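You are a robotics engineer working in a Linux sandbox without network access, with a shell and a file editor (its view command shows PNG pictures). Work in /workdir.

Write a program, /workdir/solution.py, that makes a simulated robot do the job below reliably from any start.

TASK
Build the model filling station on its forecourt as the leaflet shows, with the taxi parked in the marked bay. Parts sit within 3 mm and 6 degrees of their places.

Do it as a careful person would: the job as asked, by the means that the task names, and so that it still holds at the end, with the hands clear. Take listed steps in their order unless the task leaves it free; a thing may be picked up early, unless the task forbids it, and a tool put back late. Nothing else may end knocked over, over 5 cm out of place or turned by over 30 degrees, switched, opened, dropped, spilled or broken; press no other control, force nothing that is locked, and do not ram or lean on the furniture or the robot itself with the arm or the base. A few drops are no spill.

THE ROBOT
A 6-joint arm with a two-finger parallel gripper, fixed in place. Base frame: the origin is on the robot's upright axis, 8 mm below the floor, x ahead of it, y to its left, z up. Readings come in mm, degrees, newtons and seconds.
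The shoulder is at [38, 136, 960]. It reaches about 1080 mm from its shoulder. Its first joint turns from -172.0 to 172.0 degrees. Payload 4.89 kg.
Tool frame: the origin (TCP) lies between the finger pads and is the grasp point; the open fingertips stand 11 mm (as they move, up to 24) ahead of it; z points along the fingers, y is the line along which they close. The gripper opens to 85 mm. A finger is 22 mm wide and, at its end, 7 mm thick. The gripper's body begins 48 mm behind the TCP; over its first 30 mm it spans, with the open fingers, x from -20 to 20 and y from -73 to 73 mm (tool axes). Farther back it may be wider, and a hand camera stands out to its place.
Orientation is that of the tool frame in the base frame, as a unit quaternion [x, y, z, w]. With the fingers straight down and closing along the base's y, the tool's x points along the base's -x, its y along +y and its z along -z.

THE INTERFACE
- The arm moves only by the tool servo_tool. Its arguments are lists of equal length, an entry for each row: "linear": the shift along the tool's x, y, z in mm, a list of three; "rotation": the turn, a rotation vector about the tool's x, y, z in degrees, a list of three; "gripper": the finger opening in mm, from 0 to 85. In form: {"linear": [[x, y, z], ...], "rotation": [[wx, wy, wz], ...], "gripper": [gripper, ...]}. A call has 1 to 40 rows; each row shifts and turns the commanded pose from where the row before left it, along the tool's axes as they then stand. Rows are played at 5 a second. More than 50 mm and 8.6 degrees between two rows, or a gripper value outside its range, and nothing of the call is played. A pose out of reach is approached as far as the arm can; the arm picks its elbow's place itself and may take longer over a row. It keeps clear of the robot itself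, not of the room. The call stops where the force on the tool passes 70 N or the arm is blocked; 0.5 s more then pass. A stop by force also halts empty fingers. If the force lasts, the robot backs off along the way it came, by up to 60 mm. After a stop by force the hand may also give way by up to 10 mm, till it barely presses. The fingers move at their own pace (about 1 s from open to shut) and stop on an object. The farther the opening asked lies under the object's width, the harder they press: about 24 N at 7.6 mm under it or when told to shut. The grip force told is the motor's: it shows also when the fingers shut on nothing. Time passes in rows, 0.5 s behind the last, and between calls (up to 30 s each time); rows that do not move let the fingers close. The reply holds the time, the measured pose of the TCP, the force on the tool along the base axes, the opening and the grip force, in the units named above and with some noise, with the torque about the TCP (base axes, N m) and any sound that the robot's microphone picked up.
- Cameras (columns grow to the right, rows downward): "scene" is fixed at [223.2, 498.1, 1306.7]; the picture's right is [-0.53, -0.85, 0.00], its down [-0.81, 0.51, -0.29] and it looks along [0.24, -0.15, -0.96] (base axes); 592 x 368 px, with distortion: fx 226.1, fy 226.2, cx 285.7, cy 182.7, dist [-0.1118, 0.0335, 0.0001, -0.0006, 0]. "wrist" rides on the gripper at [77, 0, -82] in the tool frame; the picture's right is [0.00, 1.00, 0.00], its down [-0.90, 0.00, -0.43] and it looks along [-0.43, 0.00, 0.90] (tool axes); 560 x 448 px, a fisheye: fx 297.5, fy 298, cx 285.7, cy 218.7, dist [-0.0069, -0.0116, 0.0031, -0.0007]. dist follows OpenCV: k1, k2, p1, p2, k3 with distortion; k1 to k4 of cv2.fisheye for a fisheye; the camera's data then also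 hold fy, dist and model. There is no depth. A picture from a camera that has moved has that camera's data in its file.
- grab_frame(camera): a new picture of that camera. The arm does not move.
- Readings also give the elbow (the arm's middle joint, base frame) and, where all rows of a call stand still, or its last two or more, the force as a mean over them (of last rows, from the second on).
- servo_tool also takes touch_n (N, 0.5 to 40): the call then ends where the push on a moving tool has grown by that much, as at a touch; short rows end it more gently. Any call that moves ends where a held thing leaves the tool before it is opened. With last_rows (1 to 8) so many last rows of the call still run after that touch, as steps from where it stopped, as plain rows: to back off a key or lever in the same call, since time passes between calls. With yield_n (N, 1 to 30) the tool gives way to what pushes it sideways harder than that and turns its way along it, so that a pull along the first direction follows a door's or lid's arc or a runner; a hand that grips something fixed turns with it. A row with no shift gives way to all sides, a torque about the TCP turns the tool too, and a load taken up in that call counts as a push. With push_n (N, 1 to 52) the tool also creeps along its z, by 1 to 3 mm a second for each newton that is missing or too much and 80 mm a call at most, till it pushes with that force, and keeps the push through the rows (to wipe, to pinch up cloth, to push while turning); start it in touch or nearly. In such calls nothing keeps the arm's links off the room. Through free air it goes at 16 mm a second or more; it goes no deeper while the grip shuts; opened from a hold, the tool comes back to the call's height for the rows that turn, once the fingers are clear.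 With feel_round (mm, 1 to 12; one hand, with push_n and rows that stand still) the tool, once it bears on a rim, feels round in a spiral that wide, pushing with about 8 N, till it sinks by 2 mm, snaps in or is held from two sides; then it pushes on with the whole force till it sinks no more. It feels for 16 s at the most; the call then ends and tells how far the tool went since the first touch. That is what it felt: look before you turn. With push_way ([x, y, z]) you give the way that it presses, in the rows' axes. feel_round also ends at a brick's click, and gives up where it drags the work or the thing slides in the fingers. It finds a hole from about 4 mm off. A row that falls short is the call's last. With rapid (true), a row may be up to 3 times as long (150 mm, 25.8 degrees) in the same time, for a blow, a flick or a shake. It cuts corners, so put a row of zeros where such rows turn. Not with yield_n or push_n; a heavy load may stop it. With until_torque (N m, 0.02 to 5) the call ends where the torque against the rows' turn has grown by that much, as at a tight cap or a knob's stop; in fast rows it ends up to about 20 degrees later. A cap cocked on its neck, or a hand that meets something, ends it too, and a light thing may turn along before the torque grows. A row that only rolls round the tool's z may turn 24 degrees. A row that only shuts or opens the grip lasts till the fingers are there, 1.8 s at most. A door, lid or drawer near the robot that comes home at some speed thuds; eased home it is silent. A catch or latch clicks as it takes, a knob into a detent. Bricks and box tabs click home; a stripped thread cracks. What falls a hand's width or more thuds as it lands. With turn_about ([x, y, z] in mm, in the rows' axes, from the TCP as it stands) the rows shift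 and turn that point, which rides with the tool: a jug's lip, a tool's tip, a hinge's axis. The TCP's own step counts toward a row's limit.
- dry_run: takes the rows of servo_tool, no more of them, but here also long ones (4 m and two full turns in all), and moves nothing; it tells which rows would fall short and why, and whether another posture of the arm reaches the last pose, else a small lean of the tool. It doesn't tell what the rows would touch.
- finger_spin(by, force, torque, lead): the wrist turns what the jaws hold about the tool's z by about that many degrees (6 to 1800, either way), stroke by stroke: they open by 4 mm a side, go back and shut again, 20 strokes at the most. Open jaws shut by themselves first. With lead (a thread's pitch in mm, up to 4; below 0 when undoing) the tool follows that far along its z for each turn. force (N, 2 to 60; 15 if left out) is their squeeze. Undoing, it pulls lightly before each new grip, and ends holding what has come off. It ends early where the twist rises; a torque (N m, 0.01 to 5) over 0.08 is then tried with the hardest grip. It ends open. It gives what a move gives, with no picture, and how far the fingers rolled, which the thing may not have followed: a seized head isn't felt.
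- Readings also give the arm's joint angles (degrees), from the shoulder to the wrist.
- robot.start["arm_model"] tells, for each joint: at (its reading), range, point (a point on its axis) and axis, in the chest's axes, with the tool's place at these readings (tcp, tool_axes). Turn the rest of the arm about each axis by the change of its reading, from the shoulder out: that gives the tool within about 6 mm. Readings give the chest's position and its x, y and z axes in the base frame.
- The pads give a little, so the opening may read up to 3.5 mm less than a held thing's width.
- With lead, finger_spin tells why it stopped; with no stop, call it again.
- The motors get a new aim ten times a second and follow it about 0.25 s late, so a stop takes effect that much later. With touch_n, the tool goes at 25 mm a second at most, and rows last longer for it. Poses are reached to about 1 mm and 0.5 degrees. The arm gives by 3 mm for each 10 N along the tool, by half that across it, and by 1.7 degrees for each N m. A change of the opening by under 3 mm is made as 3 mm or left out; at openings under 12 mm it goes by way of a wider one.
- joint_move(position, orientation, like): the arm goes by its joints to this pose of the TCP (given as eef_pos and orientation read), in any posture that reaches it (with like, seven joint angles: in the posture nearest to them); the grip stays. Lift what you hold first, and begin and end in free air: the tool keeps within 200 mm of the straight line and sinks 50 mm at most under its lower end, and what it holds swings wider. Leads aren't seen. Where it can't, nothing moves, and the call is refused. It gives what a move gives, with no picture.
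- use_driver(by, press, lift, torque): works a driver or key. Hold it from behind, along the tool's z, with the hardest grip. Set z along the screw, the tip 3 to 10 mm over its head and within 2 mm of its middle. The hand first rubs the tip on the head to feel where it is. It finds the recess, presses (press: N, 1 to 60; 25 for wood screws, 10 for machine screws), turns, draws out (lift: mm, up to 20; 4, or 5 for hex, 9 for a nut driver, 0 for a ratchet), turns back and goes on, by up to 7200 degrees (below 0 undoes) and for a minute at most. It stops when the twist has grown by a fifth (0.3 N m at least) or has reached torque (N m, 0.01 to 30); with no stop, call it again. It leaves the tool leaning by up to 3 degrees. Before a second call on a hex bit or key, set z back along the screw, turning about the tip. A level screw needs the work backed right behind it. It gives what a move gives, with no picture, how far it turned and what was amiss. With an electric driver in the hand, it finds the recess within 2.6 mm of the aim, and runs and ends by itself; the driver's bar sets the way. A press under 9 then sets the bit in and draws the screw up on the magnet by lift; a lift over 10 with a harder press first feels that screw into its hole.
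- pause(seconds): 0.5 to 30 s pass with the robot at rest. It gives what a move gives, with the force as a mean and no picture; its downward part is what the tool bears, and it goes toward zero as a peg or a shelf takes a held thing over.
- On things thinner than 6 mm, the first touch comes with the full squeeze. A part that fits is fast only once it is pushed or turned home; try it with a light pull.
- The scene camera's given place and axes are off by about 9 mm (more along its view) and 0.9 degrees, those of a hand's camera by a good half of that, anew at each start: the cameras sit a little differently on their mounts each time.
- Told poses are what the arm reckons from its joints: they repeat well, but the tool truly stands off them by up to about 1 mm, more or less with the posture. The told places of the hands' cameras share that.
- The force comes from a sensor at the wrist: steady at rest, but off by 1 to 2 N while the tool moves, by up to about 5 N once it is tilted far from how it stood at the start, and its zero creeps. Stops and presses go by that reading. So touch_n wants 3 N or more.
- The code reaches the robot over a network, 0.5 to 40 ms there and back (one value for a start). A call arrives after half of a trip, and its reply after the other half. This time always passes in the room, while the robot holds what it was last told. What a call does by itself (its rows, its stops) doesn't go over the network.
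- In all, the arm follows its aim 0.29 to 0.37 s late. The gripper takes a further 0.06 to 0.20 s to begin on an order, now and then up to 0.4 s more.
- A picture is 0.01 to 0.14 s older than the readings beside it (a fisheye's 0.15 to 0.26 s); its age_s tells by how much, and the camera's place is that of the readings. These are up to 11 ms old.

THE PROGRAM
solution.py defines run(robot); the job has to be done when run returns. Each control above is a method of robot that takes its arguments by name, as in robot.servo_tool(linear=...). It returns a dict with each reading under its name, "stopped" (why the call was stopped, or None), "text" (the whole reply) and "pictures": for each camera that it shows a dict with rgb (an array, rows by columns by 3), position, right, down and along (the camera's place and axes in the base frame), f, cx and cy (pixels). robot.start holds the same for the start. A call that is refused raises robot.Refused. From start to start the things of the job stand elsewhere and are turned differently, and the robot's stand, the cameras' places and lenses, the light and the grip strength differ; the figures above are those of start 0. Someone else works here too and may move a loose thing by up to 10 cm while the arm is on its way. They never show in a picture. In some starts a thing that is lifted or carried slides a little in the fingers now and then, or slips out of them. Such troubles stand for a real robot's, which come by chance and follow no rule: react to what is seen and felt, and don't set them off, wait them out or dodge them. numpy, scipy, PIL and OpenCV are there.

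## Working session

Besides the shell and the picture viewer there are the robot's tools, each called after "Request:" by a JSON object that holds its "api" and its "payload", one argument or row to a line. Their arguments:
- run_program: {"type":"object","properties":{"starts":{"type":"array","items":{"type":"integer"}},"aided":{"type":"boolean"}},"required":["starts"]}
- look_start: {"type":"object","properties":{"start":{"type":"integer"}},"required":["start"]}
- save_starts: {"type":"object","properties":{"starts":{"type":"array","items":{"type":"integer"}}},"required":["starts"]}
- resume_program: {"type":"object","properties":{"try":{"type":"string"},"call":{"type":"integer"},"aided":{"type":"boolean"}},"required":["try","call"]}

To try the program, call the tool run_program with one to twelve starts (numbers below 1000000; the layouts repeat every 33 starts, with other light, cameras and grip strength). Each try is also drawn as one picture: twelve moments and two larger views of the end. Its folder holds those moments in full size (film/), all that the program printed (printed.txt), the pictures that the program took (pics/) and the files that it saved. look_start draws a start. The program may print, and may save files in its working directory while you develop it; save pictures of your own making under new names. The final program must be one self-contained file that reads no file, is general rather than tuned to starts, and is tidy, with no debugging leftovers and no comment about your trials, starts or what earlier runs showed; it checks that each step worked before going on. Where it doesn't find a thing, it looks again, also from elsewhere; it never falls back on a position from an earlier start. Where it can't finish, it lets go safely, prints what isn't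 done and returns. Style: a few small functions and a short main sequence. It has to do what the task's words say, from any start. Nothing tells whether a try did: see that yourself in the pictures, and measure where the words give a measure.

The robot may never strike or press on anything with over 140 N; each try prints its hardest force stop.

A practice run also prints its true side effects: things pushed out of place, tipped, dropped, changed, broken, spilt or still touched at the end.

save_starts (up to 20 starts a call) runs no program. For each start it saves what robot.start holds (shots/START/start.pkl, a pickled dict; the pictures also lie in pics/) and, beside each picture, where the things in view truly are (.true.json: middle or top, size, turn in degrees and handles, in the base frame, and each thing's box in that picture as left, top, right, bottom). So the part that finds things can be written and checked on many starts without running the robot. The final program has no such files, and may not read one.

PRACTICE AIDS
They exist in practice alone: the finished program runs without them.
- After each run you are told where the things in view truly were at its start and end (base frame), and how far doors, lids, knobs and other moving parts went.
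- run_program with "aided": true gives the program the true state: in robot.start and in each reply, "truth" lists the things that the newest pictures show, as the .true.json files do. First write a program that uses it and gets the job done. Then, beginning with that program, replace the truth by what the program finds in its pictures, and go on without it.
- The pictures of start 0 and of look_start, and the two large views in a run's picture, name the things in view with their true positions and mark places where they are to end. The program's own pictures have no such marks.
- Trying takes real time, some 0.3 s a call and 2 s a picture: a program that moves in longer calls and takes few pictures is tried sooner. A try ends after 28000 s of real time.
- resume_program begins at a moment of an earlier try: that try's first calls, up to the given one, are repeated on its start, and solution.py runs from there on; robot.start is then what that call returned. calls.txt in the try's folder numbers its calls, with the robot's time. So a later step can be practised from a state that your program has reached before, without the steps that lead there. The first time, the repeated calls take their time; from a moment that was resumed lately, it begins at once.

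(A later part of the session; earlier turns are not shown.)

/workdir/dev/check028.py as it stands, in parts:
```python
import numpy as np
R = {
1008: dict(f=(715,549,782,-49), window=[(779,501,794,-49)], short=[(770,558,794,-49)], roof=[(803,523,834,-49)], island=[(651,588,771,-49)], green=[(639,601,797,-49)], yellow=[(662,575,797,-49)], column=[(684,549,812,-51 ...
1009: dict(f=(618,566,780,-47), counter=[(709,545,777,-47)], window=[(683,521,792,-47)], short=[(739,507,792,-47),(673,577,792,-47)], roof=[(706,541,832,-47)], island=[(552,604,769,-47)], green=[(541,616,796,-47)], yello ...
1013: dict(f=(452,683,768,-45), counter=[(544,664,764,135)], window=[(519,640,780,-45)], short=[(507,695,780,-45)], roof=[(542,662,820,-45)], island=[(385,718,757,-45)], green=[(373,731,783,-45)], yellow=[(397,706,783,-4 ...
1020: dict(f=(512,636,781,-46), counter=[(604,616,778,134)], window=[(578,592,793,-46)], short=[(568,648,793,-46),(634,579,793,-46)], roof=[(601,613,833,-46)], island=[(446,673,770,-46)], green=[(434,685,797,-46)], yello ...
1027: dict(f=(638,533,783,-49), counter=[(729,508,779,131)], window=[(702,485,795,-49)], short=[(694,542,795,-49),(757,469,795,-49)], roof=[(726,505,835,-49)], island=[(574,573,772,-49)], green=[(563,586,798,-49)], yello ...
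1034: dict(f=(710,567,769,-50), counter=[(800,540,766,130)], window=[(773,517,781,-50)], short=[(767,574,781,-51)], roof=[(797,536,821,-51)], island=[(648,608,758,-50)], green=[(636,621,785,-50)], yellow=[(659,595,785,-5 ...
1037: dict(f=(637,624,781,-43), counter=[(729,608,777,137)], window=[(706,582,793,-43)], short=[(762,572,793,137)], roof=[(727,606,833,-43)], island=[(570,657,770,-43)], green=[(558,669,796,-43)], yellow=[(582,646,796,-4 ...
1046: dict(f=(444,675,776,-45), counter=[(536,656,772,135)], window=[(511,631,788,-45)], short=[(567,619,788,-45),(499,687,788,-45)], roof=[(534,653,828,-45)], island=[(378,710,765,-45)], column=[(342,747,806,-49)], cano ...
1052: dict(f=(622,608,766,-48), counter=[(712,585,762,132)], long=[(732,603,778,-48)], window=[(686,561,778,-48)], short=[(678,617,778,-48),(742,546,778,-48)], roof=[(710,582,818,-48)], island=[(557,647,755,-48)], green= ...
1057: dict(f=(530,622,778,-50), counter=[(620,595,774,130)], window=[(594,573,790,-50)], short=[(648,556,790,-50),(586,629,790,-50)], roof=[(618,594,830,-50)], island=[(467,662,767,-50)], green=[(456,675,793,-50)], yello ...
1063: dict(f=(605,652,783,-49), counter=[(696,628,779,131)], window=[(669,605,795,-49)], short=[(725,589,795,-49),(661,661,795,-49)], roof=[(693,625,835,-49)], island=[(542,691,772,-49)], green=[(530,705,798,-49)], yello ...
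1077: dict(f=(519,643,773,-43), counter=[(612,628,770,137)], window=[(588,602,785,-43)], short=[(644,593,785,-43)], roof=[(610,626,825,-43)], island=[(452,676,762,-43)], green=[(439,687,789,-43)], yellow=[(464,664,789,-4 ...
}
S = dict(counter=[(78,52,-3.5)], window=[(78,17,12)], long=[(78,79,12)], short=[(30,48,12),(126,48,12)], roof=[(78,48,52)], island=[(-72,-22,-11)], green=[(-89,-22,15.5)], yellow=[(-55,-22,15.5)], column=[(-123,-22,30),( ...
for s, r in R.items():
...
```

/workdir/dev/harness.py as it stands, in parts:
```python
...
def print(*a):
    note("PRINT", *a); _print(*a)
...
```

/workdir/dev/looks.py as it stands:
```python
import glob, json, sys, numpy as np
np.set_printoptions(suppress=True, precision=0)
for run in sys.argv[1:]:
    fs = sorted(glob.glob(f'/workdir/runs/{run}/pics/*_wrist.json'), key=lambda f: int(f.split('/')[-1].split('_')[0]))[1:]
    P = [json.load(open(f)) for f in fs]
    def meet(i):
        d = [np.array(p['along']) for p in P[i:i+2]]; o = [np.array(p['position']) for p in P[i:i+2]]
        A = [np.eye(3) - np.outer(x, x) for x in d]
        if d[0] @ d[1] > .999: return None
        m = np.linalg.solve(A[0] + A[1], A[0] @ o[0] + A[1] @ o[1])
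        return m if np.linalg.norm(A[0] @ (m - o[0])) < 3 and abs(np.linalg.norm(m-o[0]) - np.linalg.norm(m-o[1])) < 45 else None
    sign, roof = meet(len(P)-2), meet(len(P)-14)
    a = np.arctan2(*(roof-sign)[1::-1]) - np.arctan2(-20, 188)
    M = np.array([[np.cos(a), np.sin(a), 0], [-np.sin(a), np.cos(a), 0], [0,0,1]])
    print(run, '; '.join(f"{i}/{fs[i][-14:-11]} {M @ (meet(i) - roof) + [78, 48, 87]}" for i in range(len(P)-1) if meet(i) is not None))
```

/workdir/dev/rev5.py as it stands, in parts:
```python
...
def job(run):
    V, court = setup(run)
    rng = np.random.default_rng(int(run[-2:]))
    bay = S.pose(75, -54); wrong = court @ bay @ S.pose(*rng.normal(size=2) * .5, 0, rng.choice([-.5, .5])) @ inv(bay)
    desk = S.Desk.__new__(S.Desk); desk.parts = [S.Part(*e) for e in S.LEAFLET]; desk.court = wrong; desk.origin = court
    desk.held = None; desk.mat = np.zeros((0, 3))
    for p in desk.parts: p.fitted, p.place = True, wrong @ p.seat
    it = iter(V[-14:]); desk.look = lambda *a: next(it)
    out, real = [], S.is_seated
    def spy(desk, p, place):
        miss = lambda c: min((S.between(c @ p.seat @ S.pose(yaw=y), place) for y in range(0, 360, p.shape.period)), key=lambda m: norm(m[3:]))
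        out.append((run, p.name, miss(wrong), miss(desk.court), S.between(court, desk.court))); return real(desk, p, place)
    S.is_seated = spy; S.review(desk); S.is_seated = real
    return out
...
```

Request:
{"api": "run_program", "payload": {
  "starts": [1008,1009,1013,1020,1027,1034,1037,1046,1052,1057,1063,1077]
}}

```text
start 1008: the program ran to its end; ended at 1000 s after 543 calls; force stops 0; side effects: none; picture: runs/028_start1008/film.png
truly, at the start (base frame, mm): model forecourt middle [738.0, 573.0, 782.0], turned -48.0 degrees; shop counter middle [810.0, 226.0, 767.0], turned 133.0 degrees; long wall middle [841.0, 350.0, 782.0], turned -49.0 degrees; window wall middle [796.0, 310.0, 782.0], turned -49.0 degrees; short wall middle [716.0, 280.0, 782.0], turned -49.0 degrees; short wall middle [756.0, 235.0, 782.0], turned -49.0 degrees; shop roof middle [903.0, 234.0, 766.0], turned -49.0 degrees; pump island middle [455.0, 686.0, 759.0], turned -55.0 degrees; green pump middle [401.0, 610.0, 776.0], turned -39.0 degrees; yellow pump middle [350.0, 672.0, 776.0], turned -59.0 degrees; canopy column middle [365.0, 788.0, 791.0], turned -51.0 degrees; canopy column middle [299.0, 734.0, 791.0], turned -51.0 degrees; forecourt canopy middle [517.0, 741.0, 764.0], turned -48.0 degrees; model taxi middle [765.0, 130.0, 769.0], turned -55.0 degrees
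truly, at the end (base frame, mm): model forecourt middle [715.0, 549.0, 782.0], turned -49.0 degrees; window wall middle [779.0, 501.0, 794.0], turned -49.0 degrees; short wall middle [770.0, 558.0, 794.0], turned -49.0 degrees; shop roof middle [803.0, 523.0, 834.0], turned -49.0 degrees; pump island middle [651.0, 588.0, 771.0], turned -49.0 degrees; green pump middle [639.0, 601.0, 797.0], turned -49.0 degrees; yellow pump middle [662.0, 575.0, 797.0], turned -49.0 degrees; canopy column middle [684.0, 549.0, 812.0], turned -51.0 degrees; canopy column middle [617.0, 627.0, 812.0], turned -61.0 degrees; forecourt canopy middle [651.0, 588.0, 859.0], turned -49.0 degrees; pole sign middle [693.0, 676.0, 810.0], turned 131.0 degrees; model taxi middle [725.0, 457.0, 781.0], turned -48.0 degrees
The filling station is built and the taxi is parked.

start 1009: the program ran to its end; ended at 955 s after 538 calls; force stops 0; side effects: none; picture: runs/028_start1009/film.png
truly, at the start (base frame, mm): model forecourt middle [635.0, 583.0, 780.0], turned -47.0 degrees; shop counter middle [755.0, 250.0, 765.0], turned 30.0 degrees; long wall middle [782.0, 382.0, 780.0], turned -50.0 degrees; window wall middle [737.0, 343.0, 780.0], turned -50.0 degrees; short wall middle [656.0, 314.0, 780.0], turned -50.0 degrees; short wall middle [695.0, 269.0, 780.0], turned -50.0 degrees; shop roof middle [842.0, 265.0, 764.0], turned -50.0 degrees; pump island middle [356.0, 686.0, 757.0], turned -51.0 degrees; green pump middle [307.0, 606.0, 775.0], turned -35.0 degrees; yellow pump middle [252.0, 665.0, 775.0], turned -55.0 degrees; canopy column middle [260.0, 781.0, 789.0], turned -47.0 degrees; canopy column middle [198.0, 723.0, 789.0], turned -47.0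 degrees; forecourt canopy middle [414.0, 745.0, 762.0], turned -44.0 degrees; pole sign middle [512.0, 833.0, 792.0], turned -10.0 degrees; model taxi middle [703.0, 163.0, 767.0], turned -56.0 degrees
truly, at the end (base frame, mm): model forecourt middle [618.0, 566.0, 780.0], turned -47.0 degrees; shop counter middle [709.0, 545.0, 777.0], turned -47.0 degrees; window wall middle [683.0, 521.0, 792.0], turned -47.0 degrees; short wall middle [739.0, 507.0, 792.0], turned -47.0 degrees; short wall middle [673.0, 577.0, 792.0], turned -47.0 degrees; shop roof middle [706.0, 541.0, 832.0], turned -47.0 degrees; pump island middle [552.0, 604.0, 769.0], turned -47.0 degrees; green pump middle [541.0, 616.0, 796.0], turned -47.0 degrees; yellow pump middle [564.0, 592.0, 796.0], turned -47.0 degrees; canopy column middle [518.0, 641.0, 810.0], turned -44.0 degrees; canopy column middle [587.0, 566.0, 810.0], turned -55.0 degrees; forecourt canopy middle [552.0, 604.0, 857.0], turned -47.0 degrees; pole sign middle [592.0, 693.0, 808.0], turned -48.0 degrees; model taxi middle [628.0, 475.0, 779.0], turned -47.0 degrees
The filling station is built and the taxi is parked.

start 1013: the program ran to its end; ended at 1004 s after 561 calls; force stops 0; side effects: none; picture: runs/028_start1013/film.png
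truly, at the start (base frame, mm): model forecourt middle [452.0, 683.0, 768.0], turned -45.0 degrees; shop counter middle [578.0, 322.0, 752.0], turned -146.0 degrees; long wall middle [597.0, 490.0, 768.0], turned -41.0 degrees; window wall middle [557.0, 444.0, 768.0], turned -41.0 degrees; short wall middle [482.0, 404.0, 768.0], turned -41.0 degrees; short wall middle [527.0, 364.0, 768.0], turned -41.0 degrees; shop roof middle [674.0, 383.0, 752.0], turned -41.0 degrees; pump island middle [137.0, 747.0, 745.0], turned -42.0 degrees; green pump middle [102.0, 661.0, 762.0], turned -26.0 degrees; yellow pump middle [38.0, 710.0, 762.0], turned -46.0 degrees; canopy column middle [27.0, 826.0, 777.0], turned -38.0 degrees; canopy column middle [-25.0, 759.0, 777.0], turned -38.0 degrees; forecourt canopy middle [302.0, 890.0, 746.0], turned -37.0 degrees; pole sign middle [200.0, 835.0, 784.0], turned 173.0 degrees; model taxi middle [584.0, 247.0, 754.0], turned 53.0 degrees; blue parts tray middle [577.0, 361.0, 740.0], turned -41.0 degrees
truly, at the end (base frame, mm): model forecourt middle [452.0, 683.0, 768.0], turned -45.0 degrees; shop counter middle [544.0, 664.0, 764.0], turned 135.0 degrees; window wall middle [519.0, 640.0, 780.0], turned -45.0 degrees; short wall middle [507.0, 695.0, 780.0], turned -45.0 degrees; shop roof middle [542.0, 662.0, 820.0], turned -45.0 degrees; pump island middle [385.0, 718.0, 757.0], turned -45.0 degrees; green pump middle [373.0, 731.0, 783.0], turned -45.0 degrees; yellow pump middle [397.0, 706.0, 783.0], turned -45.0 degrees; canopy column middle [349.0, 754.0, 798.0], turned -46.0 degrees; canopy column middle [421.0, 683.0, 798.0], turned -39.0 degrees; forecourt canopy middle [385.0, 718.0, 845.0], turned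 -45.0 degrees; pole sign middle [422.0, 809.0, 796.0], turned 135.0 degrees; model taxi middle [466.0, 592.0, 766.0], turned -45.0 degrees; blue parts tray middle [577.0, 361.0, 740.0], turned -41.0 degrees
The filling station is built and the taxi is parked.

start 1020: the program ran to its end; ended at 1035 s after 576 calls; force stops 0; side effects: none; picture: runs/028_start1020/film.png
truly, at the start (base frame, mm): model forecourt middle [526.0, 650.0, 781.0], turned -46.0 degrees; shop counter middle [571.0, 158.0, 753.0], turned 131.0 degrees; long wall middle [673.0, 450.0, 781.0], turned -45.0 degrees; window wall middle [630.0, 408.0, 781.0], turned -45.0 degrees; short wall middle [552.0, 373.0, 781.0], turned -45.0 degrees; short wall middle [594.0, 330.0, 781.0], turned -45.0 degrees; shop roof middle [741.0, 337.0, 765.0], turned -45.0 degrees; pump island middle [244.0, 736.0, 758.0], turned -49.0 degrees; green pump middle [197.0, 655.0, 776.0], turned -33.0 degrees; yellow pump middle [141.0, 712.0, 776.0], turned -53.0 degrees; canopy column middle [146.0, 829.0, 790.0], turned -45.0 degrees; canopy column middle [85.0, 769.0, 790.0], turned -45.0 degrees; forecourt canopy middle [301.0, 796.0, 763.0], turned -42.0 degrees; pole sign middle [426.0, 887.0, 793.0], turned 112.0 degrees; model taxi middle [669.0, 250.0, 768.0], turned -142.0 degrees; blue parts tray middle [209.0, 765.0, 753.0], turned -45.0 degrees
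truly, at the end (base frame, mm): model forecourt middle [512.0, 636.0, 781.0], turned -46.0 degrees; shop counter middle [604.0, 616.0, 778.0], turned 134.0 degrees; window wall middle [578.0, 592.0, 793.0], turned -46.0 degrees; short wall middle [568.0, 648.0, 793.0], turned -46.0 degrees; short wall middle [634.0, 579.0, 793.0], turned -46.0 degrees; shop roof middle [601.0, 613.0, 833.0], turned -46.0 degrees; pump island middle [446.0, 673.0, 770.0], turned -46.0 degrees; green pump middle [434.0, 685.0, 797.0], turned -46.0 degrees; yellow pump middle [457.0, 661.0, 797.0], turned -46.0 degrees; canopy column middle [481.0, 636.0, 811.0], turned -49.0 degrees; canopy column middle [411.0, 710.0, 811.0], turned -57.0 degrees; forecourt canopy middle [446.0, 673.0, 858.0], turned -46.0 degrees; pole sign middle [485.0, 762.0, 809.0], turned 134.0 degrees; model taxi middle [524.0, 545.0, 780.0], turned -46.0 degrees; blue parts tray middle [210.0, 765.0, 753.0], turned -45.0 degrees
The filling station is built and the taxi is parked.

start 1027: the program ran to its end; ended at 995 s after 564 calls; force stops 0; side effects: none; picture: runs/028_start1027/film.png
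truly, at the start (base frame, mm): model forecourt middle [638.0, 533.0, 783.0], turned -49.0 degrees; shop counter middle [709.0, 165.0, 767.0], turned 69.0 degrees; long wall middle [757.0, 310.0, 783.0], turned -52.0 degrees; window wall middle [710.0, 274.0, 783.0], turned -52.0 degrees; short wall middle [628.0, 248.0, 783.0], turned -52.0 degrees; short wall middle [665.0, 201.0, 783.0], turned -52.0 degrees; shop roof middle [797.0, 182.0, 767.0], turned -52.0 degrees; pump island middle [343.0, 644.0, 760.0], turned -48.0 degrees; green pump middle [298.0, 562.0, 777.0], turned -32.0 degrees; yellow pump middle [241.0, 618.0, 777.0], turned -52.0 degrees; canopy column middle [243.0, 735.0, 792.0], turned -44.0 degrees; canopy column middle [183.0, 674.0, 792.0], turned -44.0 degrees; forecourt canopy middle [399.0, 705.0, 765.0], turned -41.0 degrees; pole sign middle [435.0, 771.0, 795.0], turned 52.0 degrees; model taxi middle [712.0, 95.0, 769.0], turned 34.0 degrees; blue parts tray middle [713.0, 188.0, 755.0], turned -52.0 degrees
truly, at the end (base frame, mm): model forecourt middle [638.0, 533.0, 783.0], turned -49.0 degrees; shop counter middle [729.0, 508.0, 779.0], turned 131.0 degrees; window wall middle [702.0, 485.0, 795.0], turned -49.0 degrees; short wall middle [694.0, 542.0, 795.0], turned -49.0 degrees; short wall middle [757.0, 469.0, 795.0], turned -49.0 degrees; shop roof middle [726.0, 505.0, 835.0], turned -49.0 degrees; pump island middle [574.0, 573.0, 772.0], turned -49.0 degrees; green pump middle [563.0, 586.0, 798.0], turned -49.0 degrees; yellow pump middle [586.0, 560.0, 798.0], turned -49.0 degrees; canopy column middle [607.0, 534.0, 813.0], turned -45.0 degrees; canopy column middle [541.0, 612.0, 813.0], turned -46.0 degrees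; forecourt canopy middle [574.0, 573.0, 860.0], turned -49.0 degrees; pole sign middle [618.0, 661.0, 811.0], turned 131.0 degrees; model taxi middle [646.0, 441.0, 781.0], turned -49.0 degrees; blue parts tray middle [713.0, 188.0, 755.0], turned -52.0 degrees
roof: it seems to have been moved
The filling station is built and the taxi is parked.

start 1034: the program ran to its end; ended at 1084 s after 596 calls; force stops 0; side effects: none; picture: runs/028_start1034/film.png
truly, at the start (base frame, mm): model forecourt middle [738.0, 589.0, 769.0], turned -50.0 degrees; shop counter middle [875.0, 170.0, 754.0], turned 84.0 degrees; long wall middle [871.0, 377.0, 769.0], turned -50.0 degrees; window wall middle [826.0, 338.0, 769.0], turned -50.0 degrees; short wall middle [745.0, 309.0, 769.0], turned -50.0 degrees; short wall middle [784.0, 263.0, 769.0], turned -50.0 degrees; shop roof middle [931.0, 260.0, 753.0], turned -50.0 degrees; pump island middle [456.0, 689.0, 746.0], turned -52.0 degrees; green pump middle [405.0, 611.0, 764.0], turned -36.0 degrees; yellow pump middle [352.0, 670.0, 764.0], turned -56.0 degrees; canopy column middle [362.0, 787.0, 778.0], turned -48.0 degrees; canopy column middle [299.0, 730.0, 778.0], turned -48.0 degrees; forecourt canopy middle [583.0, 902.0, 747.0], turned 119.0 degrees; pole sign middle [617.0, 774.0, 781.0], turned 100.0 degrees; model taxi middle [741.0, 190.0, 756.0], turned -44.0 degrees
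truly, at the end (base frame, mm): model forecourt middle [710.0, 567.0, 769.0], turned -50.0 degrees; shop counter middle [800.0, 540.0, 766.0], turned 130.0 degrees; window wall middle [773.0, 517.0, 781.0], turned -50.0 degrees; short wall middle [767.0, 574.0, 781.0], turned -51.0 degrees; shop roof middle [797.0, 536.0, 821.0], turned -51.0 degrees; pump island middle [648.0, 608.0, 758.0], turned -50.0 degrees; green pump middle [636.0, 621.0, 785.0], turned -50.0 degrees; yellow pump middle [659.0, 595.0, 785.0], turned -50.0 degrees; canopy column middle [681.0, 569.0, 799.0], turned -58.0 degrees; canopy column middle [615.0, 648.0, 799.0], turned -55.0 degrees; forecourt canopy middle [648.0, 608.0, 846.0], turned 130.0 degrees; pole sign middle [693.0, 695.0, 797.0], turned 130.0 degrees; model taxi middle [716.0, 474.0, 768.0], turned -50.0 degrees
taxi: the fingers met something
The filling station is built and the taxi is parked.

start 1037: the program ran to its end; ended at 1606 s after 808 calls; force stops 0; side effects: none; picture: runs/028_start1037/film.png
truly, at the start (base frame, mm): model forecourt middle [656.0, 652.0, 781.0], turned -44.0 degrees; shop counter middle [684.0, 189.0, 761.0], turned 109.0 degrees; long wall middle [644.0, 355.0, 781.0], turned 46.0 degrees; window wall middle [687.0, 313.0, 781.0], turned 46.0 degrees; short wall middle [724.0, 236.0, 781.0], turned 46.0 degrees; short wall middle [765.0, 279.0, 781.0], turned 46.0 degrees; shop roof middle [755.0, 426.0, 765.0], turned 46.0 degrees; pump island middle [362.0, 729.0, 758.0], turned -48.0 degrees; green pump middle [317.0, 647.0, 775.0], turned -32.0 degrees; yellow pump middle [260.0, 703.0, 775.0], turned -52.0 degrees; canopy column middle [261.0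, 820.0, 790.0], turned -44.0 degrees; canopy column middle [202.0, 759.0, 790.0], turned -44.0 degrees; forecourt canopy middle [417.0, 791.0, 763.0], turned -41.0 degrees; pole sign middle [420.0, 918.0, 793.0], turned -10.0 degrees; model taxi middle [869.0, 297.0, 767.0], turned 40.0 degrees
truly, at the end (base frame, mm): model forecourt middle [637.0, 624.0, 781.0], turned -43.0 degrees; shop counter middle [729.0, 608.0, 777.0], turned 137.0 degrees; window wall middle [706.0, 582.0, 793.0], turned -43.0 degrees; short wall middle [762.0, 572.0, 793.0], turned 137.0 degrees; shop roof middle [727.0, 606.0, 833.0], turned -43.0 degrees; pump island middle [570.0, 657.0, 770.0], turned -43.0 degrees; green pump middle [558.0, 669.0, 796.0], turned -43.0 degrees; yellow pump middle [582.0, 646.0, 796.0], turned -43.0 degrees; canopy column middle [532.0, 693.0, 811.0], turned -40.0 degrees; canopy column middle [607.0, 623.0, 811.0], turned -41.0 degrees; forecourt canopy middle [569.0, 658.0, 858.0], turned -43.0 degrees; pole sign middle [604.0, 748.0, 809.0], turned 137.0 degrees; model taxi middle [655.0, 534.0, 779.0], turned -43.0 degrees
pole sign: the arm was stopped on its way (stopped in row 12: the held thing left the tool; the commanded pose is now the measured one)
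pole sign: it seems to have been moved
pole sign: the fingers missed it
pole sign: it seems to have been moved
pole sign: it does not go into its seat
The filling station is built and the taxi is parked.

start 1046: the program ran to its end; ended at 1060 s after 605 calls; force stops 0; side effects: none; picture: runs/028_start1046/film.png
truly, at the start (base frame, mm): model forecourt middle [451.0, 683.0, 776.0], turned -45.0 degrees; shop counter middle [578.0, 322.0, 760.0], turned -146.0 degrees; long wall middle [597.0, 490.0, 776.0], turned -41.0 degrees; window wall middle [557.0, 444.0, 776.0], turned -41.0 degrees; short wall middle [482.0, 404.0, 776.0], turned -41.0 degrees; short wall middle [527.0, 365.0, 776.0], turned -41.0 degrees; shop roof middle [673.0, 383.0, 760.0], turned -41.0 degrees; pump island middle [137.0, 747.0, 753.0], turned -42.0 degrees; green pump middle [101.0, 661.0, 770.0], turned -26.0 degrees; yellow pump middle [38.0, 710.0, 770.0], turned -46.0 degrees; canopy column middle [27.0, 826.0, 785.0], turned -38.0 degrees; canopy column middle [-25.0, 759.0, 785.0], turned -38.0 degrees; forecourt canopy middle [302.0, 890.0, 754.0], turned -37.0 degrees; pole sign middle [200.0, 835.0, 792.0], turned 173.0 degrees; model taxi middle [584.0, 247.0, 762.0], turned 53.0 degrees; blue parts tray middle [98.0, 771.0, 748.0], turned -38.0 degrees
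truly, at the end (base frame, mm): model forecourt middle [444.0, 675.0, 776.0], turned -45.0 degrees; shop counter middle [536.0, 656.0, 772.0], turned 135.0 degrees; window wall middle [511.0, 631.0, 788.0], turned -45.0 degrees; short wall middle [567.0, 619.0, 788.0], turned -45.0 degrees; short wall middle [499.0, 687.0, 788.0], turned -45.0 degrees; shop roof middle [534.0, 653.0, 828.0], turned -45.0 degrees; pump island middle [378.0, 710.0, 765.0], turned -45.0 degrees; canopy column middle [342.0, 747.0, 806.0], turned -49.0 degrees; forecourt canopy middle [378.0, 711.0, 853.0], turned -45.0 degrees; pole sign middle [415.0, 801.0, 804.0], turned 135.0 degrees; model taxi middle [458.0, 583.0, 774.0], turned -46.0 degrees; blue parts tray middle [98.0, 771.0, 748.0], turned -38.0 degrees
The filling station is built and the taxi is parked.

start 1052: the program ran to its end; ended at 1064 s after 596 calls; force stops 0; side effects: none; picture: runs/028_start1052/film.png
truly, at the start (base frame, mm): model forecourt middle [647.0, 632.0, 766.0], turned -48.0 degrees; shop counter middle [650.0, 163.0, 746.0], turned 139.0 degrees; long wall middle [776.0, 424.0, 766.0], turned -48.0 degrees; window wall middle [732.0, 384.0, 766.0], turned -48.0 degrees; short wall middle [653.0, 352.0, 766.0], turned -48.0 degrees; short wall middle [693.0, 308.0, 766.0], turned -48.0 degrees; shop roof middle [840.0, 310.0, 750.0], turned -48.0 degrees; pump island middle [358.0, 726.0, 743.0], turned -52.0 degrees; green pump middle [308.0, 647.0, 760.0], turned -36.0 degrees; yellow pump middle [254.0, 706.0, 760.0], turned -56.0 degrees; canopy column middle [263.0, 822.0, 775.0], turned -48.0 degrees; canopy column middle [200.0, 765.0, 775.0], turned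 -48.0 degrees; forecourt canopy middle [417.0, 784.0, 748.0], turned -45.0 degrees; pole sign middle [525.0, 889.0, 778.0], turned 33.0 degrees; model taxi middle [705.0, 203.0, 752.0], turned -54.0 degrees
truly, at the end (base frame, mm): model forecourt middle [622.0, 608.0, 766.0], turned -48.0 degrees; shop counter middle [712.0, 585.0, 762.0], turned 132.0 degrees; long wall middle [732.0, 603.0, 778.0], turned -48.0 degrees; window wall middle [686.0, 561.0, 778.0], turned -48.0 degrees; short wall middle [678.0, 617.0, 778.0], turned -48.0 degrees; short wall middle [742.0, 546.0, 778.0], turned -48.0 degrees; shop roof middle [710.0, 582.0, 818.0], turned -48.0 degrees; pump island middle [557.0, 647.0, 755.0], turned -48.0 degrees; green pump middle [546.0, 659.0, 781.0], turned -48.0 degrees; yellow pump middle [569.0, 634.0, 781.0], turned -48.0 degrees; canopy column middle [591.0, 609.0, 796.0], turned -59.0 degrees; canopy column middle [523.0, 684.0, 796.0], turned -60.0 degrees; forecourt canopy middle [557.0, 647.0, 843.0], turned -48.0 degrees; pole sign middle [599.0, 735.0, 794.0], turned 132.0 degrees; model taxi middle [633.0, 517.0, 764.0], turned -48.0 degrees
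shop counter: the fingers met something
The filling station is built and the taxi is parked.

start 1057: the program ran to its end; ended at 1011 s after 551 calls; force stops 0; side effects: none; picture: runs/028_start1057/film.png
truly, at the start (base frame, mm): model forecourt middle [549.0, 638.0, 778.0], turned -49.0 degrees; shop counter middle [625.0, 285.0, 762.0], turned 141.0 degrees; long wall middle [661.0, 426.0, 778.0], turned -49.0 degrees; window wall middle [615.0, 387.0, 778.0], turned -49.0 degrees; short wall middle [535.0, 357.0, 778.0], turned -49.0 degrees; short wall middle [574.0, 312.0, 778.0], turned -49.0 degrees; shop roof middle [721.0, 309.0, 762.0], turned -49.0 degrees; pump island middle [259.0, 746.0, 755.0], turned -53.0 degrees; green pump middle [207.0, 668.0, 772.0], turned -37.0 degrees; yellow pump middle [155.0, 729.0, 772.0], turned -57.0 degrees; canopy column middle [167.0, 845.0, 787.0], turned -49.0 degrees; canopy column middle [103.0, 789.0, 787.0], turned -49.0 degrees; forecourt canopy middle [320.0, 802.0, 760.0], turned -46.0 degrees; pole sign middle [372.0, 969.0, 790.0], turned 62.0 degrees; model taxi middle [583.0, 207.0, 764.0], turned -55.0 degrees; blue parts tray middle [226.0, 777.0, 750.0], turned -49.0 degrees
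truly, at the end (base frame, mm): model forecourt middle [530.0, 622.0, 778.0], turned -50.0 degrees; shop counter middle [620.0, 595.0, 774.0], turned 130.0 degrees; window wall middle [594.0, 573.0, 790.0], turned -50.0 degrees; short wall middle [648.0, 556.0, 790.0], turned -50.0 degrees; short wall middle [586.0, 629.0, 790.0], turned -50.0 degrees; shop roof middle [618.0, 594.0, 830.0], turned -50.0 degrees; pump island middle [467.0, 662.0, 767.0], turned -50.0 degrees; green pump middle [456.0, 675.0, 793.0], turned -50.0 degrees; yellow pump middle [478.0, 649.0, 793.0], turned -50.0 degrees; canopy column middle [499.0, 623.0, 808.0], turned -57.0 degrees; canopy column middle [434.0, 701.0, 808.0], turned -52.0 degrees; forecourt canopy middle [466.0, 662.0, 855.0], turned -50.0 degrees; pole sign middle [511.0, 750.0, 806.0], turned 131.0 degrees; model taxi middle [537.0, 530.0, 776.0], turned -50.0 degrees; blue parts tray middle [226.0, 777.0, 750.0], turned -49.0 degrees
The filling station is built and the taxi is parked.

start 1063: the program ran to its end; ended at 1074 s after 584 calls; force stops 0; side effects: none; picture: runs/028_start1063/film.png
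truly, at the start (base frame, mm): model forecourt middle [630.0, 675.0, 783.0], turned -48.0 degrees; shop counter middle [715.0, 320.0, 767.0], turned -164.0 degrees; long wall middle [748.0, 462.0, 783.0], turned -48.0 degrees; window wall middle [703.0, 422.0, 783.0], turned -48.0 degrees; short wall middle [624.0, 391.0, 783.0], turned -48.0 degrees; short wall middle [664.0, 346.0, 783.0], turned -48.0 degrees; shop roof middle [811.0, 347.0, 767.0], turned -48.0 degrees; pump island middle [342.0, 773.0, 760.0], turned -52.0 degrees; green pump middle [291.0, 695.0, 777.0], turned -36.0 degrees; yellow pump middle [238.0, 755.0, 777.0], turned -56.0 degrees; canopy column middle [248.0, 871.0, 792.0], turned -48.0 degrees; canopy column middle [185.0, 814.0, 792.0], turned -48.0 degrees; forecourt canopy middle [402.0, 831.0, 765.0], turned -45.0 degrees; pole sign middle [480.0, 923.0, 795.0], turned 56.0 degrees; model taxi middle [675.0, 241.0, 769.0], turned -54.0 degrees; blue parts tray middle [713.0, 337.0, 755.0], turned -48.0 degrees
truly, at the end (base frame, mm): model forecourt middle [605.0, 652.0, 783.0], turned -49.0 degrees; shop counter middle [696.0, 628.0, 779.0], turned 131.0 degrees; window wall middle [669.0, 605.0, 795.0], turned -49.0 degrees; short wall middle [725.0, 589.0, 795.0], turned -49.0 degrees; short wall middle [661.0, 661.0, 795.0], turned -49.0 degrees; shop roof middle [693.0, 625.0, 835.0], turned -49.0 degrees; pump island middle [542.0, 691.0, 772.0], turned -49.0 degrees; green pump middle [530.0, 705.0, 798.0], turned -49.0 degrees; yellow pump middle [553.0, 679.0, 798.0], turned -49.0 degrees; canopy column middle [508.0, 730.0, 813.0], turned -49.0 degrees; canopy column middle [575.0, 653.0, 813.0], turned -48.0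 degrees; forecourt canopy middle [542.0, 692.0, 860.0], turned -48.0 degrees; pole sign middle [584.0, 779.0, 811.0], turned 131.0 degrees; model taxi middle [614.0, 560.0, 781.0], turned -49.0 degrees; blue parts tray middle [713.0, 337.0, 755.0], turned -48.0 degrees
The filling station is built and the taxi is parked.

start 1077: the program ran to its end; ended at 1006 s after 561 calls; force stops 0; side effects: none; picture: runs/028_start1077/film.png
truly, at the start (base frame, mm): model forecourt middle [539.0, 665.0, 773.0], turned -42.0 degrees; shop counter middle [721.0, 300.0, 758.0], turned 142.0 degrees; long wall middle [695.0, 484.0, 773.0], turned -39.0 degrees; window wall middle [657.0, 437.0, 773.0], turned -39.0 degrees; short wall middle [583.0, 394.0, 773.0], turned -39.0 degrees; short wall middle [630.0, 356.0, 773.0], turned -39.0 degrees; shop roof middle [775.0, 380.0, 757.0], turned -39.0 degrees; pump island middle [237.0, 722.0, 750.0], turned -43.0 degrees; green pump middle [200.0, 636.0, 768.0], turned -27.0 degrees; yellow pump middle [138.0, 687.0, 768.0], turned -47.0 degrees; canopy column middle [129.0, 803.0, 782.0], turned -39.0 degrees; canopy column middle [76.0, 737.0, 782.0], turned -39.0 degrees; forecourt canopy middle [287.0, 788.0, 755.0], turned -36.0 degrees; pole sign middle [316.0, 973.0, 785.0], turned -132.0 degrees; model taxi middle [657.0, 254.0, 760.0], turned -45.0 degrees; blue parts tray middle [199.0, 746.0, 745.0], turned -39.0 degrees
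truly, at the end (base frame, mm): model forecourt middle [519.0, 643.0, 773.0], turned -43.0 degrees; shop counter middle [612.0, 628.0, 770.0], turned 137.0 degrees; window wall middle [588.0, 602.0, 785.0], turned -43.0 degrees; short wall middle [644.0, 593.0, 785.0], turned -43.0 degrees; shop roof middle [610.0, 626.0, 825.0], turned -43.0 degrees; pump island middle [452.0, 676.0, 762.0], turned -43.0 degrees; green pump middle [439.0, 687.0, 789.0], turned -43.0 degrees; yellow pump middle [464.0, 664.0, 789.0], turned -43.0 degrees; canopy column middle [489.0, 641.0, 803.0], turned -47.0 degrees; canopy column middle [415.0, 710.0, 803.0], turned -45.0 degrees; forecourt canopy middle [452.0, 675.0, 850.0], turned -43.0 degrees; pole sign middle [484.0, 767.0, 801.0], turned -42.0 degrees; model taxi middle [538.0, 552.0, 772.0], turned -43.0 degrees; blue parts tray middle [199.0, 746.0, 745.0], turned -39.0 degrees; blue parts tray middle [680.0, 354.0, 745.0], turned -39.0 degrees
The filling station is built and the taxi is parked.
```

```bash
cd /workdir && md5sum solution.py dev/final_v2.py && python3 - <<'EOF'
s = open('dev/check026.py').read()
tail = s[s.index("S = dict("):]
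head = '''import numpy as np
R = {
1008: dict(f=(715,549,782,-49), window=[(779,501,794,-49)], short=[(770,558,794,-49)], roof=[(803,523,834,-49)], island=[(651,588,771,-49)], green=[(639,601,797,-49)], yellow=[(662,575,797,-49)], column=[(684,549,812,-51),(617,627,812,-61)], canopy=[(651,588,859,-49)], sign=[(693,676,810,131)], taxi=[(725,457,781,-48)]),
1009: dict(f=(618,566,780,-47), counter=[(709,545,777,-47)], window=[(683,521,792,-47)], short=[(739,507,792,-47),(673,577,792,-47)], roof=[(706,541,832,-47)], island=[(552,604,769,-47)], green=[(541,616,796,-47)], yellow=[(564,592,796,-47)], column=[(518,641,810,-44),(587,566,810,-55)], canopy=[(552,604,857,-47)], sign=[(592,693,808,-48)], taxi=[(628,475,779,-47)]),
1013: dict(f=(452,683,768,-45), counter=[(544,664,764,135)], window=[(519,640,780,-45)], short=[(507,695,780,-45)], roof=[(542,662,820,-45)], island=[(385,718,757,-45)], green=[(373,731,783,-45)], yellow=[(397,706,783,-45)], column=[(349,754,798,-46),(421,683,798,-39)], canopy=[(385,718,845,-45)], sign=[(422,809,796,135)], taxi=[(466,592,766,-45)]),
1020: dict(f=(512,636,781,-46), counter=[(604,616,778,134)], window=[(578,592,793,-46)], short=[(568,648,793,-46),(634,579,793,-46)], roof=[(601,613,833,-46)], island=[(446,673,770,-46)], green=[(434,685,797,-46)], yellow=[(457,661,797,-46)], column=[(481,636,811,-49),(411,710,811,-57)], canopy=[(446,673,858,-46)], sign=[(485,762,809,134)], taxi=[(524,545,780,-46)]),
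1027: dict(f=(638,533,783,-49), counter=[(729,508,779,131)], window=[(702,485,795,-49)], short=[(694,542,795,-49),(757,469,795,-49)], roof=[(726,505,835,-49)], island=[(574,573,772,-49)], green=[(563,586,798,-49)], yellow=[(586,560,798,-49)], column=[(607,534,813,-45),(541,612,813,-46)], canopy=[(574,573,860,-49)], sign=[(618,661,811,131)], taxi=[(646,441,781,-49)]),
1034: dict(f=(710,567,769,-50), counter=[(800,540,766,130)], window=[(773,517,781,-50)], short=[(767,574,781,-51)], roof=[(797,536,821,-51)], island=[(648,608,758,-50)], green=[(636,621,785,-50)], yellow=[(659,595,785,-50)], column=[(681,569,799,-58),(615,648,799,-55)], canopy=[(648,608,846,130)], sign=[(693,695,797,130)], taxi=[(716,474,768,-50)]),
1037: dict(f=(637,624,781,-43), counter=[(729,608,777,137)], window=[(706,582,793,-43)], short=[(762,572,793,137)], roof=[(727,606,833,-43)], island=[(570,657,770,-43)], green=[(558,669,796,-43)], yellow=[(582,646,796,-43)], column=[(532,693,811,-40),(607,623,811,-41)], canopy=[(569,658,858,-43)], sign=[(604,748,809,137)], taxi=[(655,534,779,-43)]),
1046: dict(f=(444,675,776,-45), counter=[(536,656,772,135)], window=[(511,631,788,-45)], short=[(567,619,788,-45),(499,687,788,-45)], roof=[(534,653,828,-45)], island=[(378,710,765,-45)], column=[(342,747,806,-49)], canopy=[(378,711,853,-45)], sign=[(415,801,804,135)], taxi=[(458,583,774,-46)]),
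1052: dict(f=(622,608,766,-48), counter=[(712,585,762,132)], long=[(732,603,778,-48)], window=[(686,561,778,-48)], short=[(678,617,778,-48),(742,546,778,-48)], roof=[(710,582,818,-48)], island=[(557,647,755,-48)], green=[(546,659,781,-48)], yellow=[(569,634,781,-48)], column=[(591,609,796,-59),(523,684,796,-60)], canopy=[(557,647,843,-48)], sign=[(599,735,794,132)], taxi=[(633,517,764,-48)]),
1057: dict(f=(530,622,778,-50), counter=[(620,595,774,130)], window=[(594,573,790,-50)], short=[(648,556,790,-50),(586,629,790,-50)], roof=[(618,594,830,-50)], island=[(467,662,767,-50)], green=[(456,675,793,-50)], yellow=[(478,649,793,-50)], column=[(499,623,808,-57),(434,701,808,-52)], canopy=[(466,662,855,-50)], sign=[(511,750,806,131)], taxi=[(537,530,776,-50)]),
1063: dict(f=(605,652,783,-49), counter=[(696,628,779,131)], window=[(669,605,795,-49)], short=[(725,589,795,-49),(661,661,795,-49)], roof=[(693,625,835,-49)], island=[(542,691,772,-49)], green=[(530,705,798,-49)], yellow=[(553,679,798,-49)], column=[(508,730,813,-49),(575,653,813,-48)], canopy=[(542,692,860,-48)], sign=[(584,779,811,131)], taxi=[(614,560,781,-49)]),
1077: dict(f=(519,643,773,-43), counter=[(612,628,770,137)], window=[(588,602,785,-43)], short=[(644,593,785,-43)], roof=[(610,626,825,-43)], island=[(452,676,762,-43)], green=[(439,687,789,-43)], yellow=[(464,664,789,-43)], column=[(489,641,803,-47),(415,710,803,-45)], canopy=[(452,675,850,-43)], sign=[(484,767,801,-42)], taxi=[(538,552,772,-43)]),
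}
'''
open('dev/check028.py', 'w').write(head + tail)
EOF
python3 dev/check028.py; cd dev && sed -i "s/^runs = .*/runs = sorted(d.split('\/')[-1] for d in glob.glob('\/workdir\/runs\/' + sys.argv[1]))/; s/run\[-2:\]/run[9:]/g" hidden.py && python3 -B hidden.py '028_*' && python3 -c "
import cv2, numpy as np
cv2.imwrite('sheet028.png', np.vstack([cv2.imread('sheet_shop.png'), cv2.imread('sheet_pumps.png')]))"; python3 looks.py 028_start1037 | tr ';' '\n' | tail -42 | tr '\n' ';'
```

```text
98e1d36a001693ab50bec8c90f9beda4  solution.py
98e1d36a001693ab50bec8c90f9beda4  dev/final_v2.py
1008 worst mm 1.6 (taxi) worst deg 1 columns deg [2, 12] not listed: ['counter', 'long', 'short']
1009 worst mm 1.9 (taxi) worst deg 1 columns deg [3, 8] not listed: ['long']
1013 worst mm 1.0 (taxi) worst deg 0 columns deg [1, 6] not listed: ['long', 'short']
1020 worst mm 1.4 (taxi) worst deg 0 columns deg [3, 11] not listed: ['long']
1027 worst mm 0.9 (sign) worst deg 0 columns deg [4, 3] not listed: ['long']
1034 worst mm 2.1 (roof) worst deg 1 columns deg [8, 5] not listed: ['long', 'short']
1037 worst mm 1.3 (sign) worst deg 0 columns deg [3, 2] not listed: ['long', 'short']
1046 worst mm 1.3 (taxi) worst deg 1 columns deg [4] not listed: ['long', 'green', 'yellow', 'column']
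1052 worst mm 1.4 (taxi) worst deg 0 columns deg [11, 12] not listed: []
1057 worst mm 1.4 (roof) worst deg 1 columns deg [7, 2] not listed: ['long']
1063 worst mm 1.3 (short) worst deg 1 columns deg [0, 1] not listed: ['long']
1077 worst mm 1.6 (roof) worst deg 1 columns deg [4, 2] not listed: ['long', 'short']
028_start1008 129 49
028_start1009 128 49
028_start1013 127 48
028_start1020 132 53
028_start1027 132 48
028_start1034 135 49
028_start1037 171 50
028_start1046 128 49
028_start1052 132 52
028_start1057 128 49
028_start1063 133 50
028_start1077 129 50
 81/409 [-407. -116.   44.]; 82/412 [-408. -116.   41.]; 86/438 [-129.  -21.   65.]; 88/445 [-409. -200.   45.]; 89/448 [-410. -201.   41.]; 93/472 [-27. -23.  65.]; 95/478 [-274.  -29.   16.]; 100/503 [-77. -22. 113.]; 105/527 [-158.   69.   47.]; 107/533 [-167.  -35.   18.]; 109/540 [73. 47. 86.]; 111/546 [-95. -22.  50.]; 113/552 [-61. -21.  49.]; 115/558 [-129.  -20.   65.]; 117/564 [-27. -21.  65.]; 118/567 [-59.  22.  28.]; 119/570 [-78. -21. 112.]; 121/577 [-166.  -34.   16.]; 124/586 [-166.  -34.   18.]; 127/601 [-166.  -34.   17.]; 128/604 [-168.  -33.   12.]; 129/607 [-169.  -34.   14.]; 132/617 [-163.  -37.   24.]; 135/635 [  -9. -216.   19.]; 138/653 [  -8. -217.   47.]; 139/656 [  -7. -218.   56.]; 143/764 [ 75. -65.  63.]; 144/767 [ 77. -73.  79.]; 147/783 [-111.   66.   68.]; 148/790 [-109.   67.   63.]; 150/796 [394. -80.  22.]; 155/821 [ 75. -54.  33.]; 157/827 [78. 48. 87.]; 159/833 [-88. -24.  50.]; 160/836 [-68. -57.  76.]; 161/839 [-54. -21.  49.]; 163/845 [-122.  -22.   64.]; 164/848 [ -61. -116.  140.]; 165/851 [-20. -21.  65.]; 166/854 [-43.  18.  31.]; 167/857 [-72. -22. 111.]; 169/863 [-109.   68.   63.];
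```

View /workdir/runs/028_start1037/film.png

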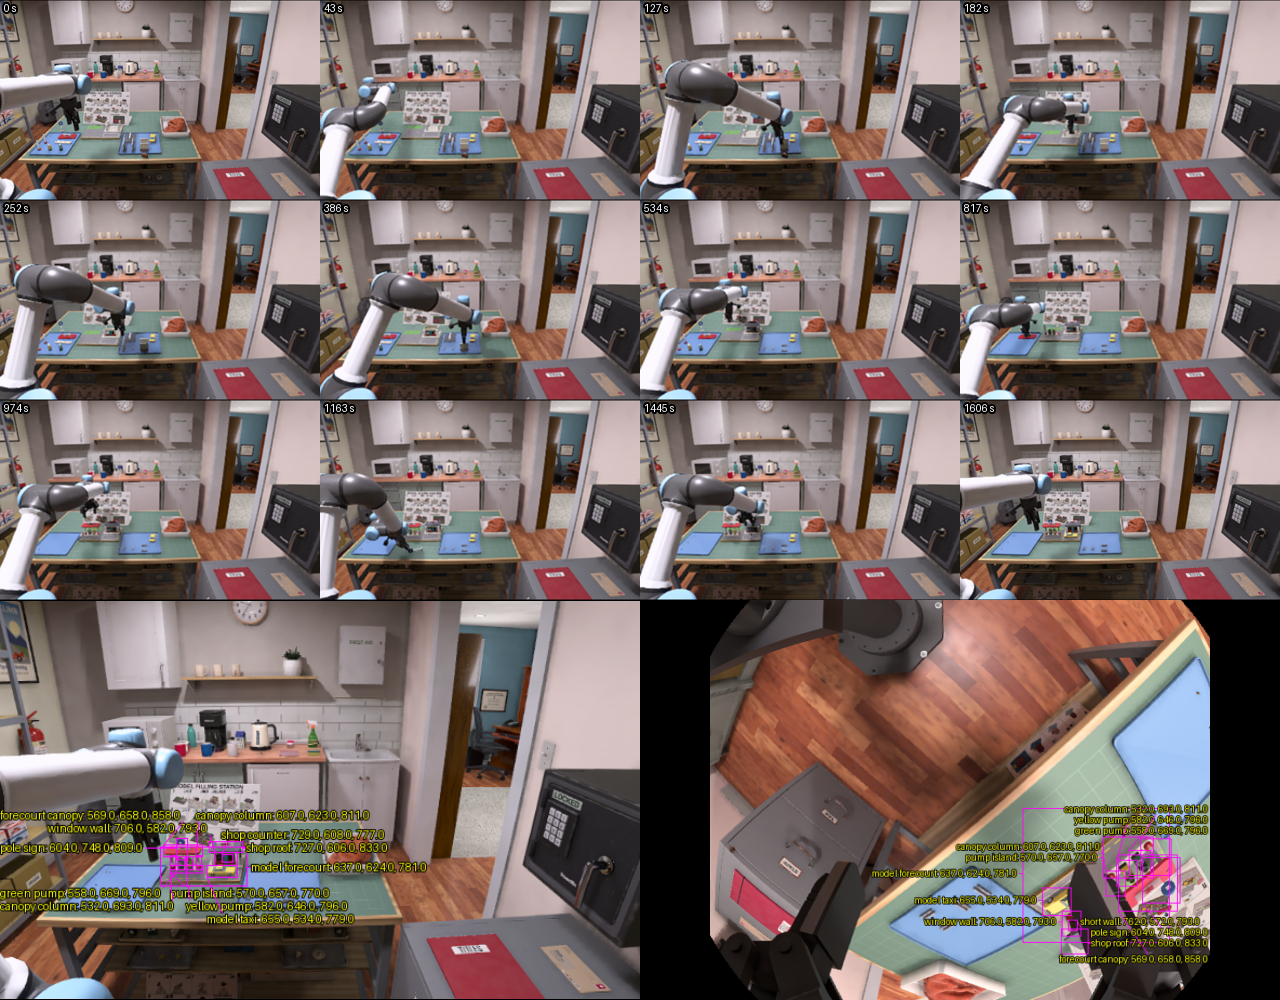

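View /workdir/dev/sheet028.png

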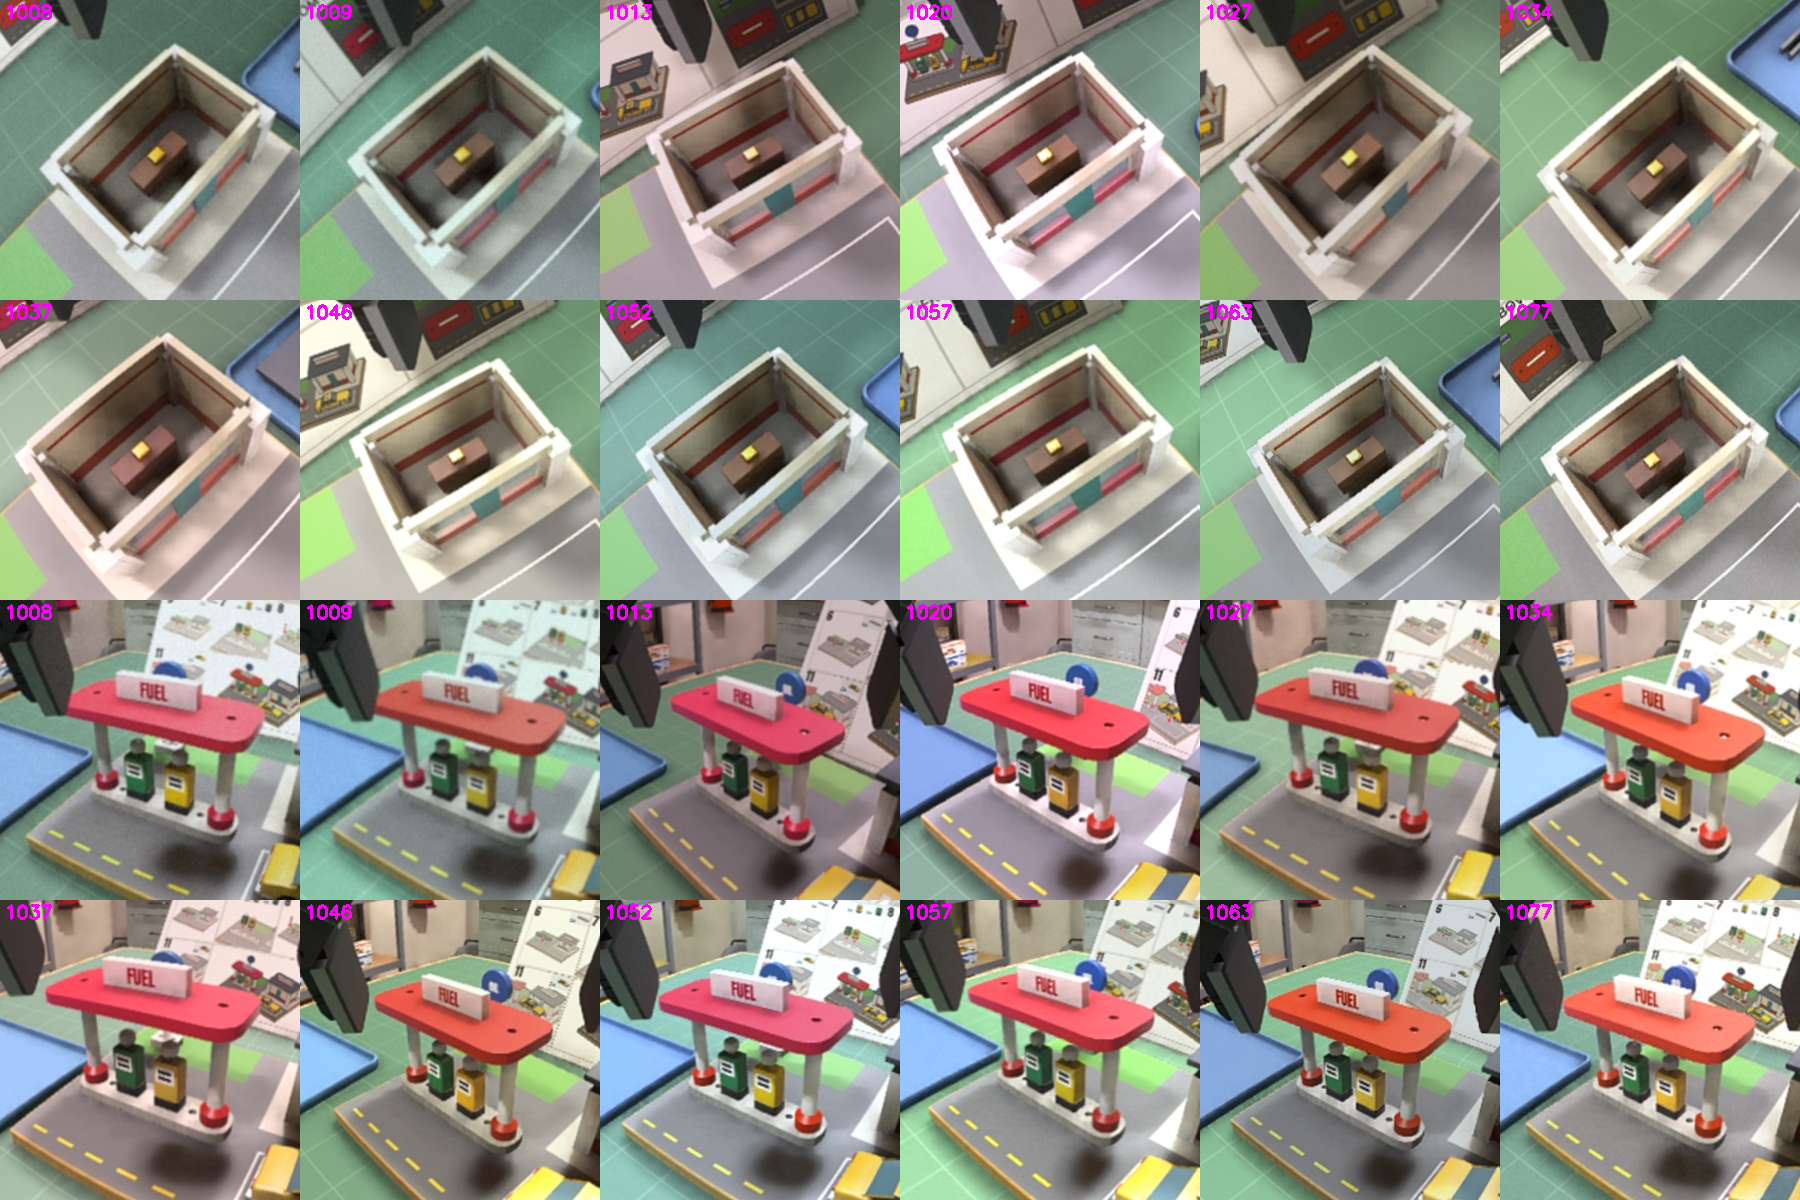

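```bash
cd /workdir && cmp solution.py runs/028_start1077/solution.py && echo "solution.py is the file that was tried" && python3 -B -c "import ast;ast.parse(open('solution.py').read());print('parses')" && grep -n "print(" solution.py && grep -nE "truth|open\(|pickle|imwrite|#D" solution.py; echo done
```

```text
solution.py is the file that was tried
parses
1217:            print(f"{part.name}: {trouble}")
1274:        print(f"Stopped: {trouble}.")
1279:    print("Not done: " + ", ".join(missing) if missing else "The filling station is built and the taxi is parked.")
done
```

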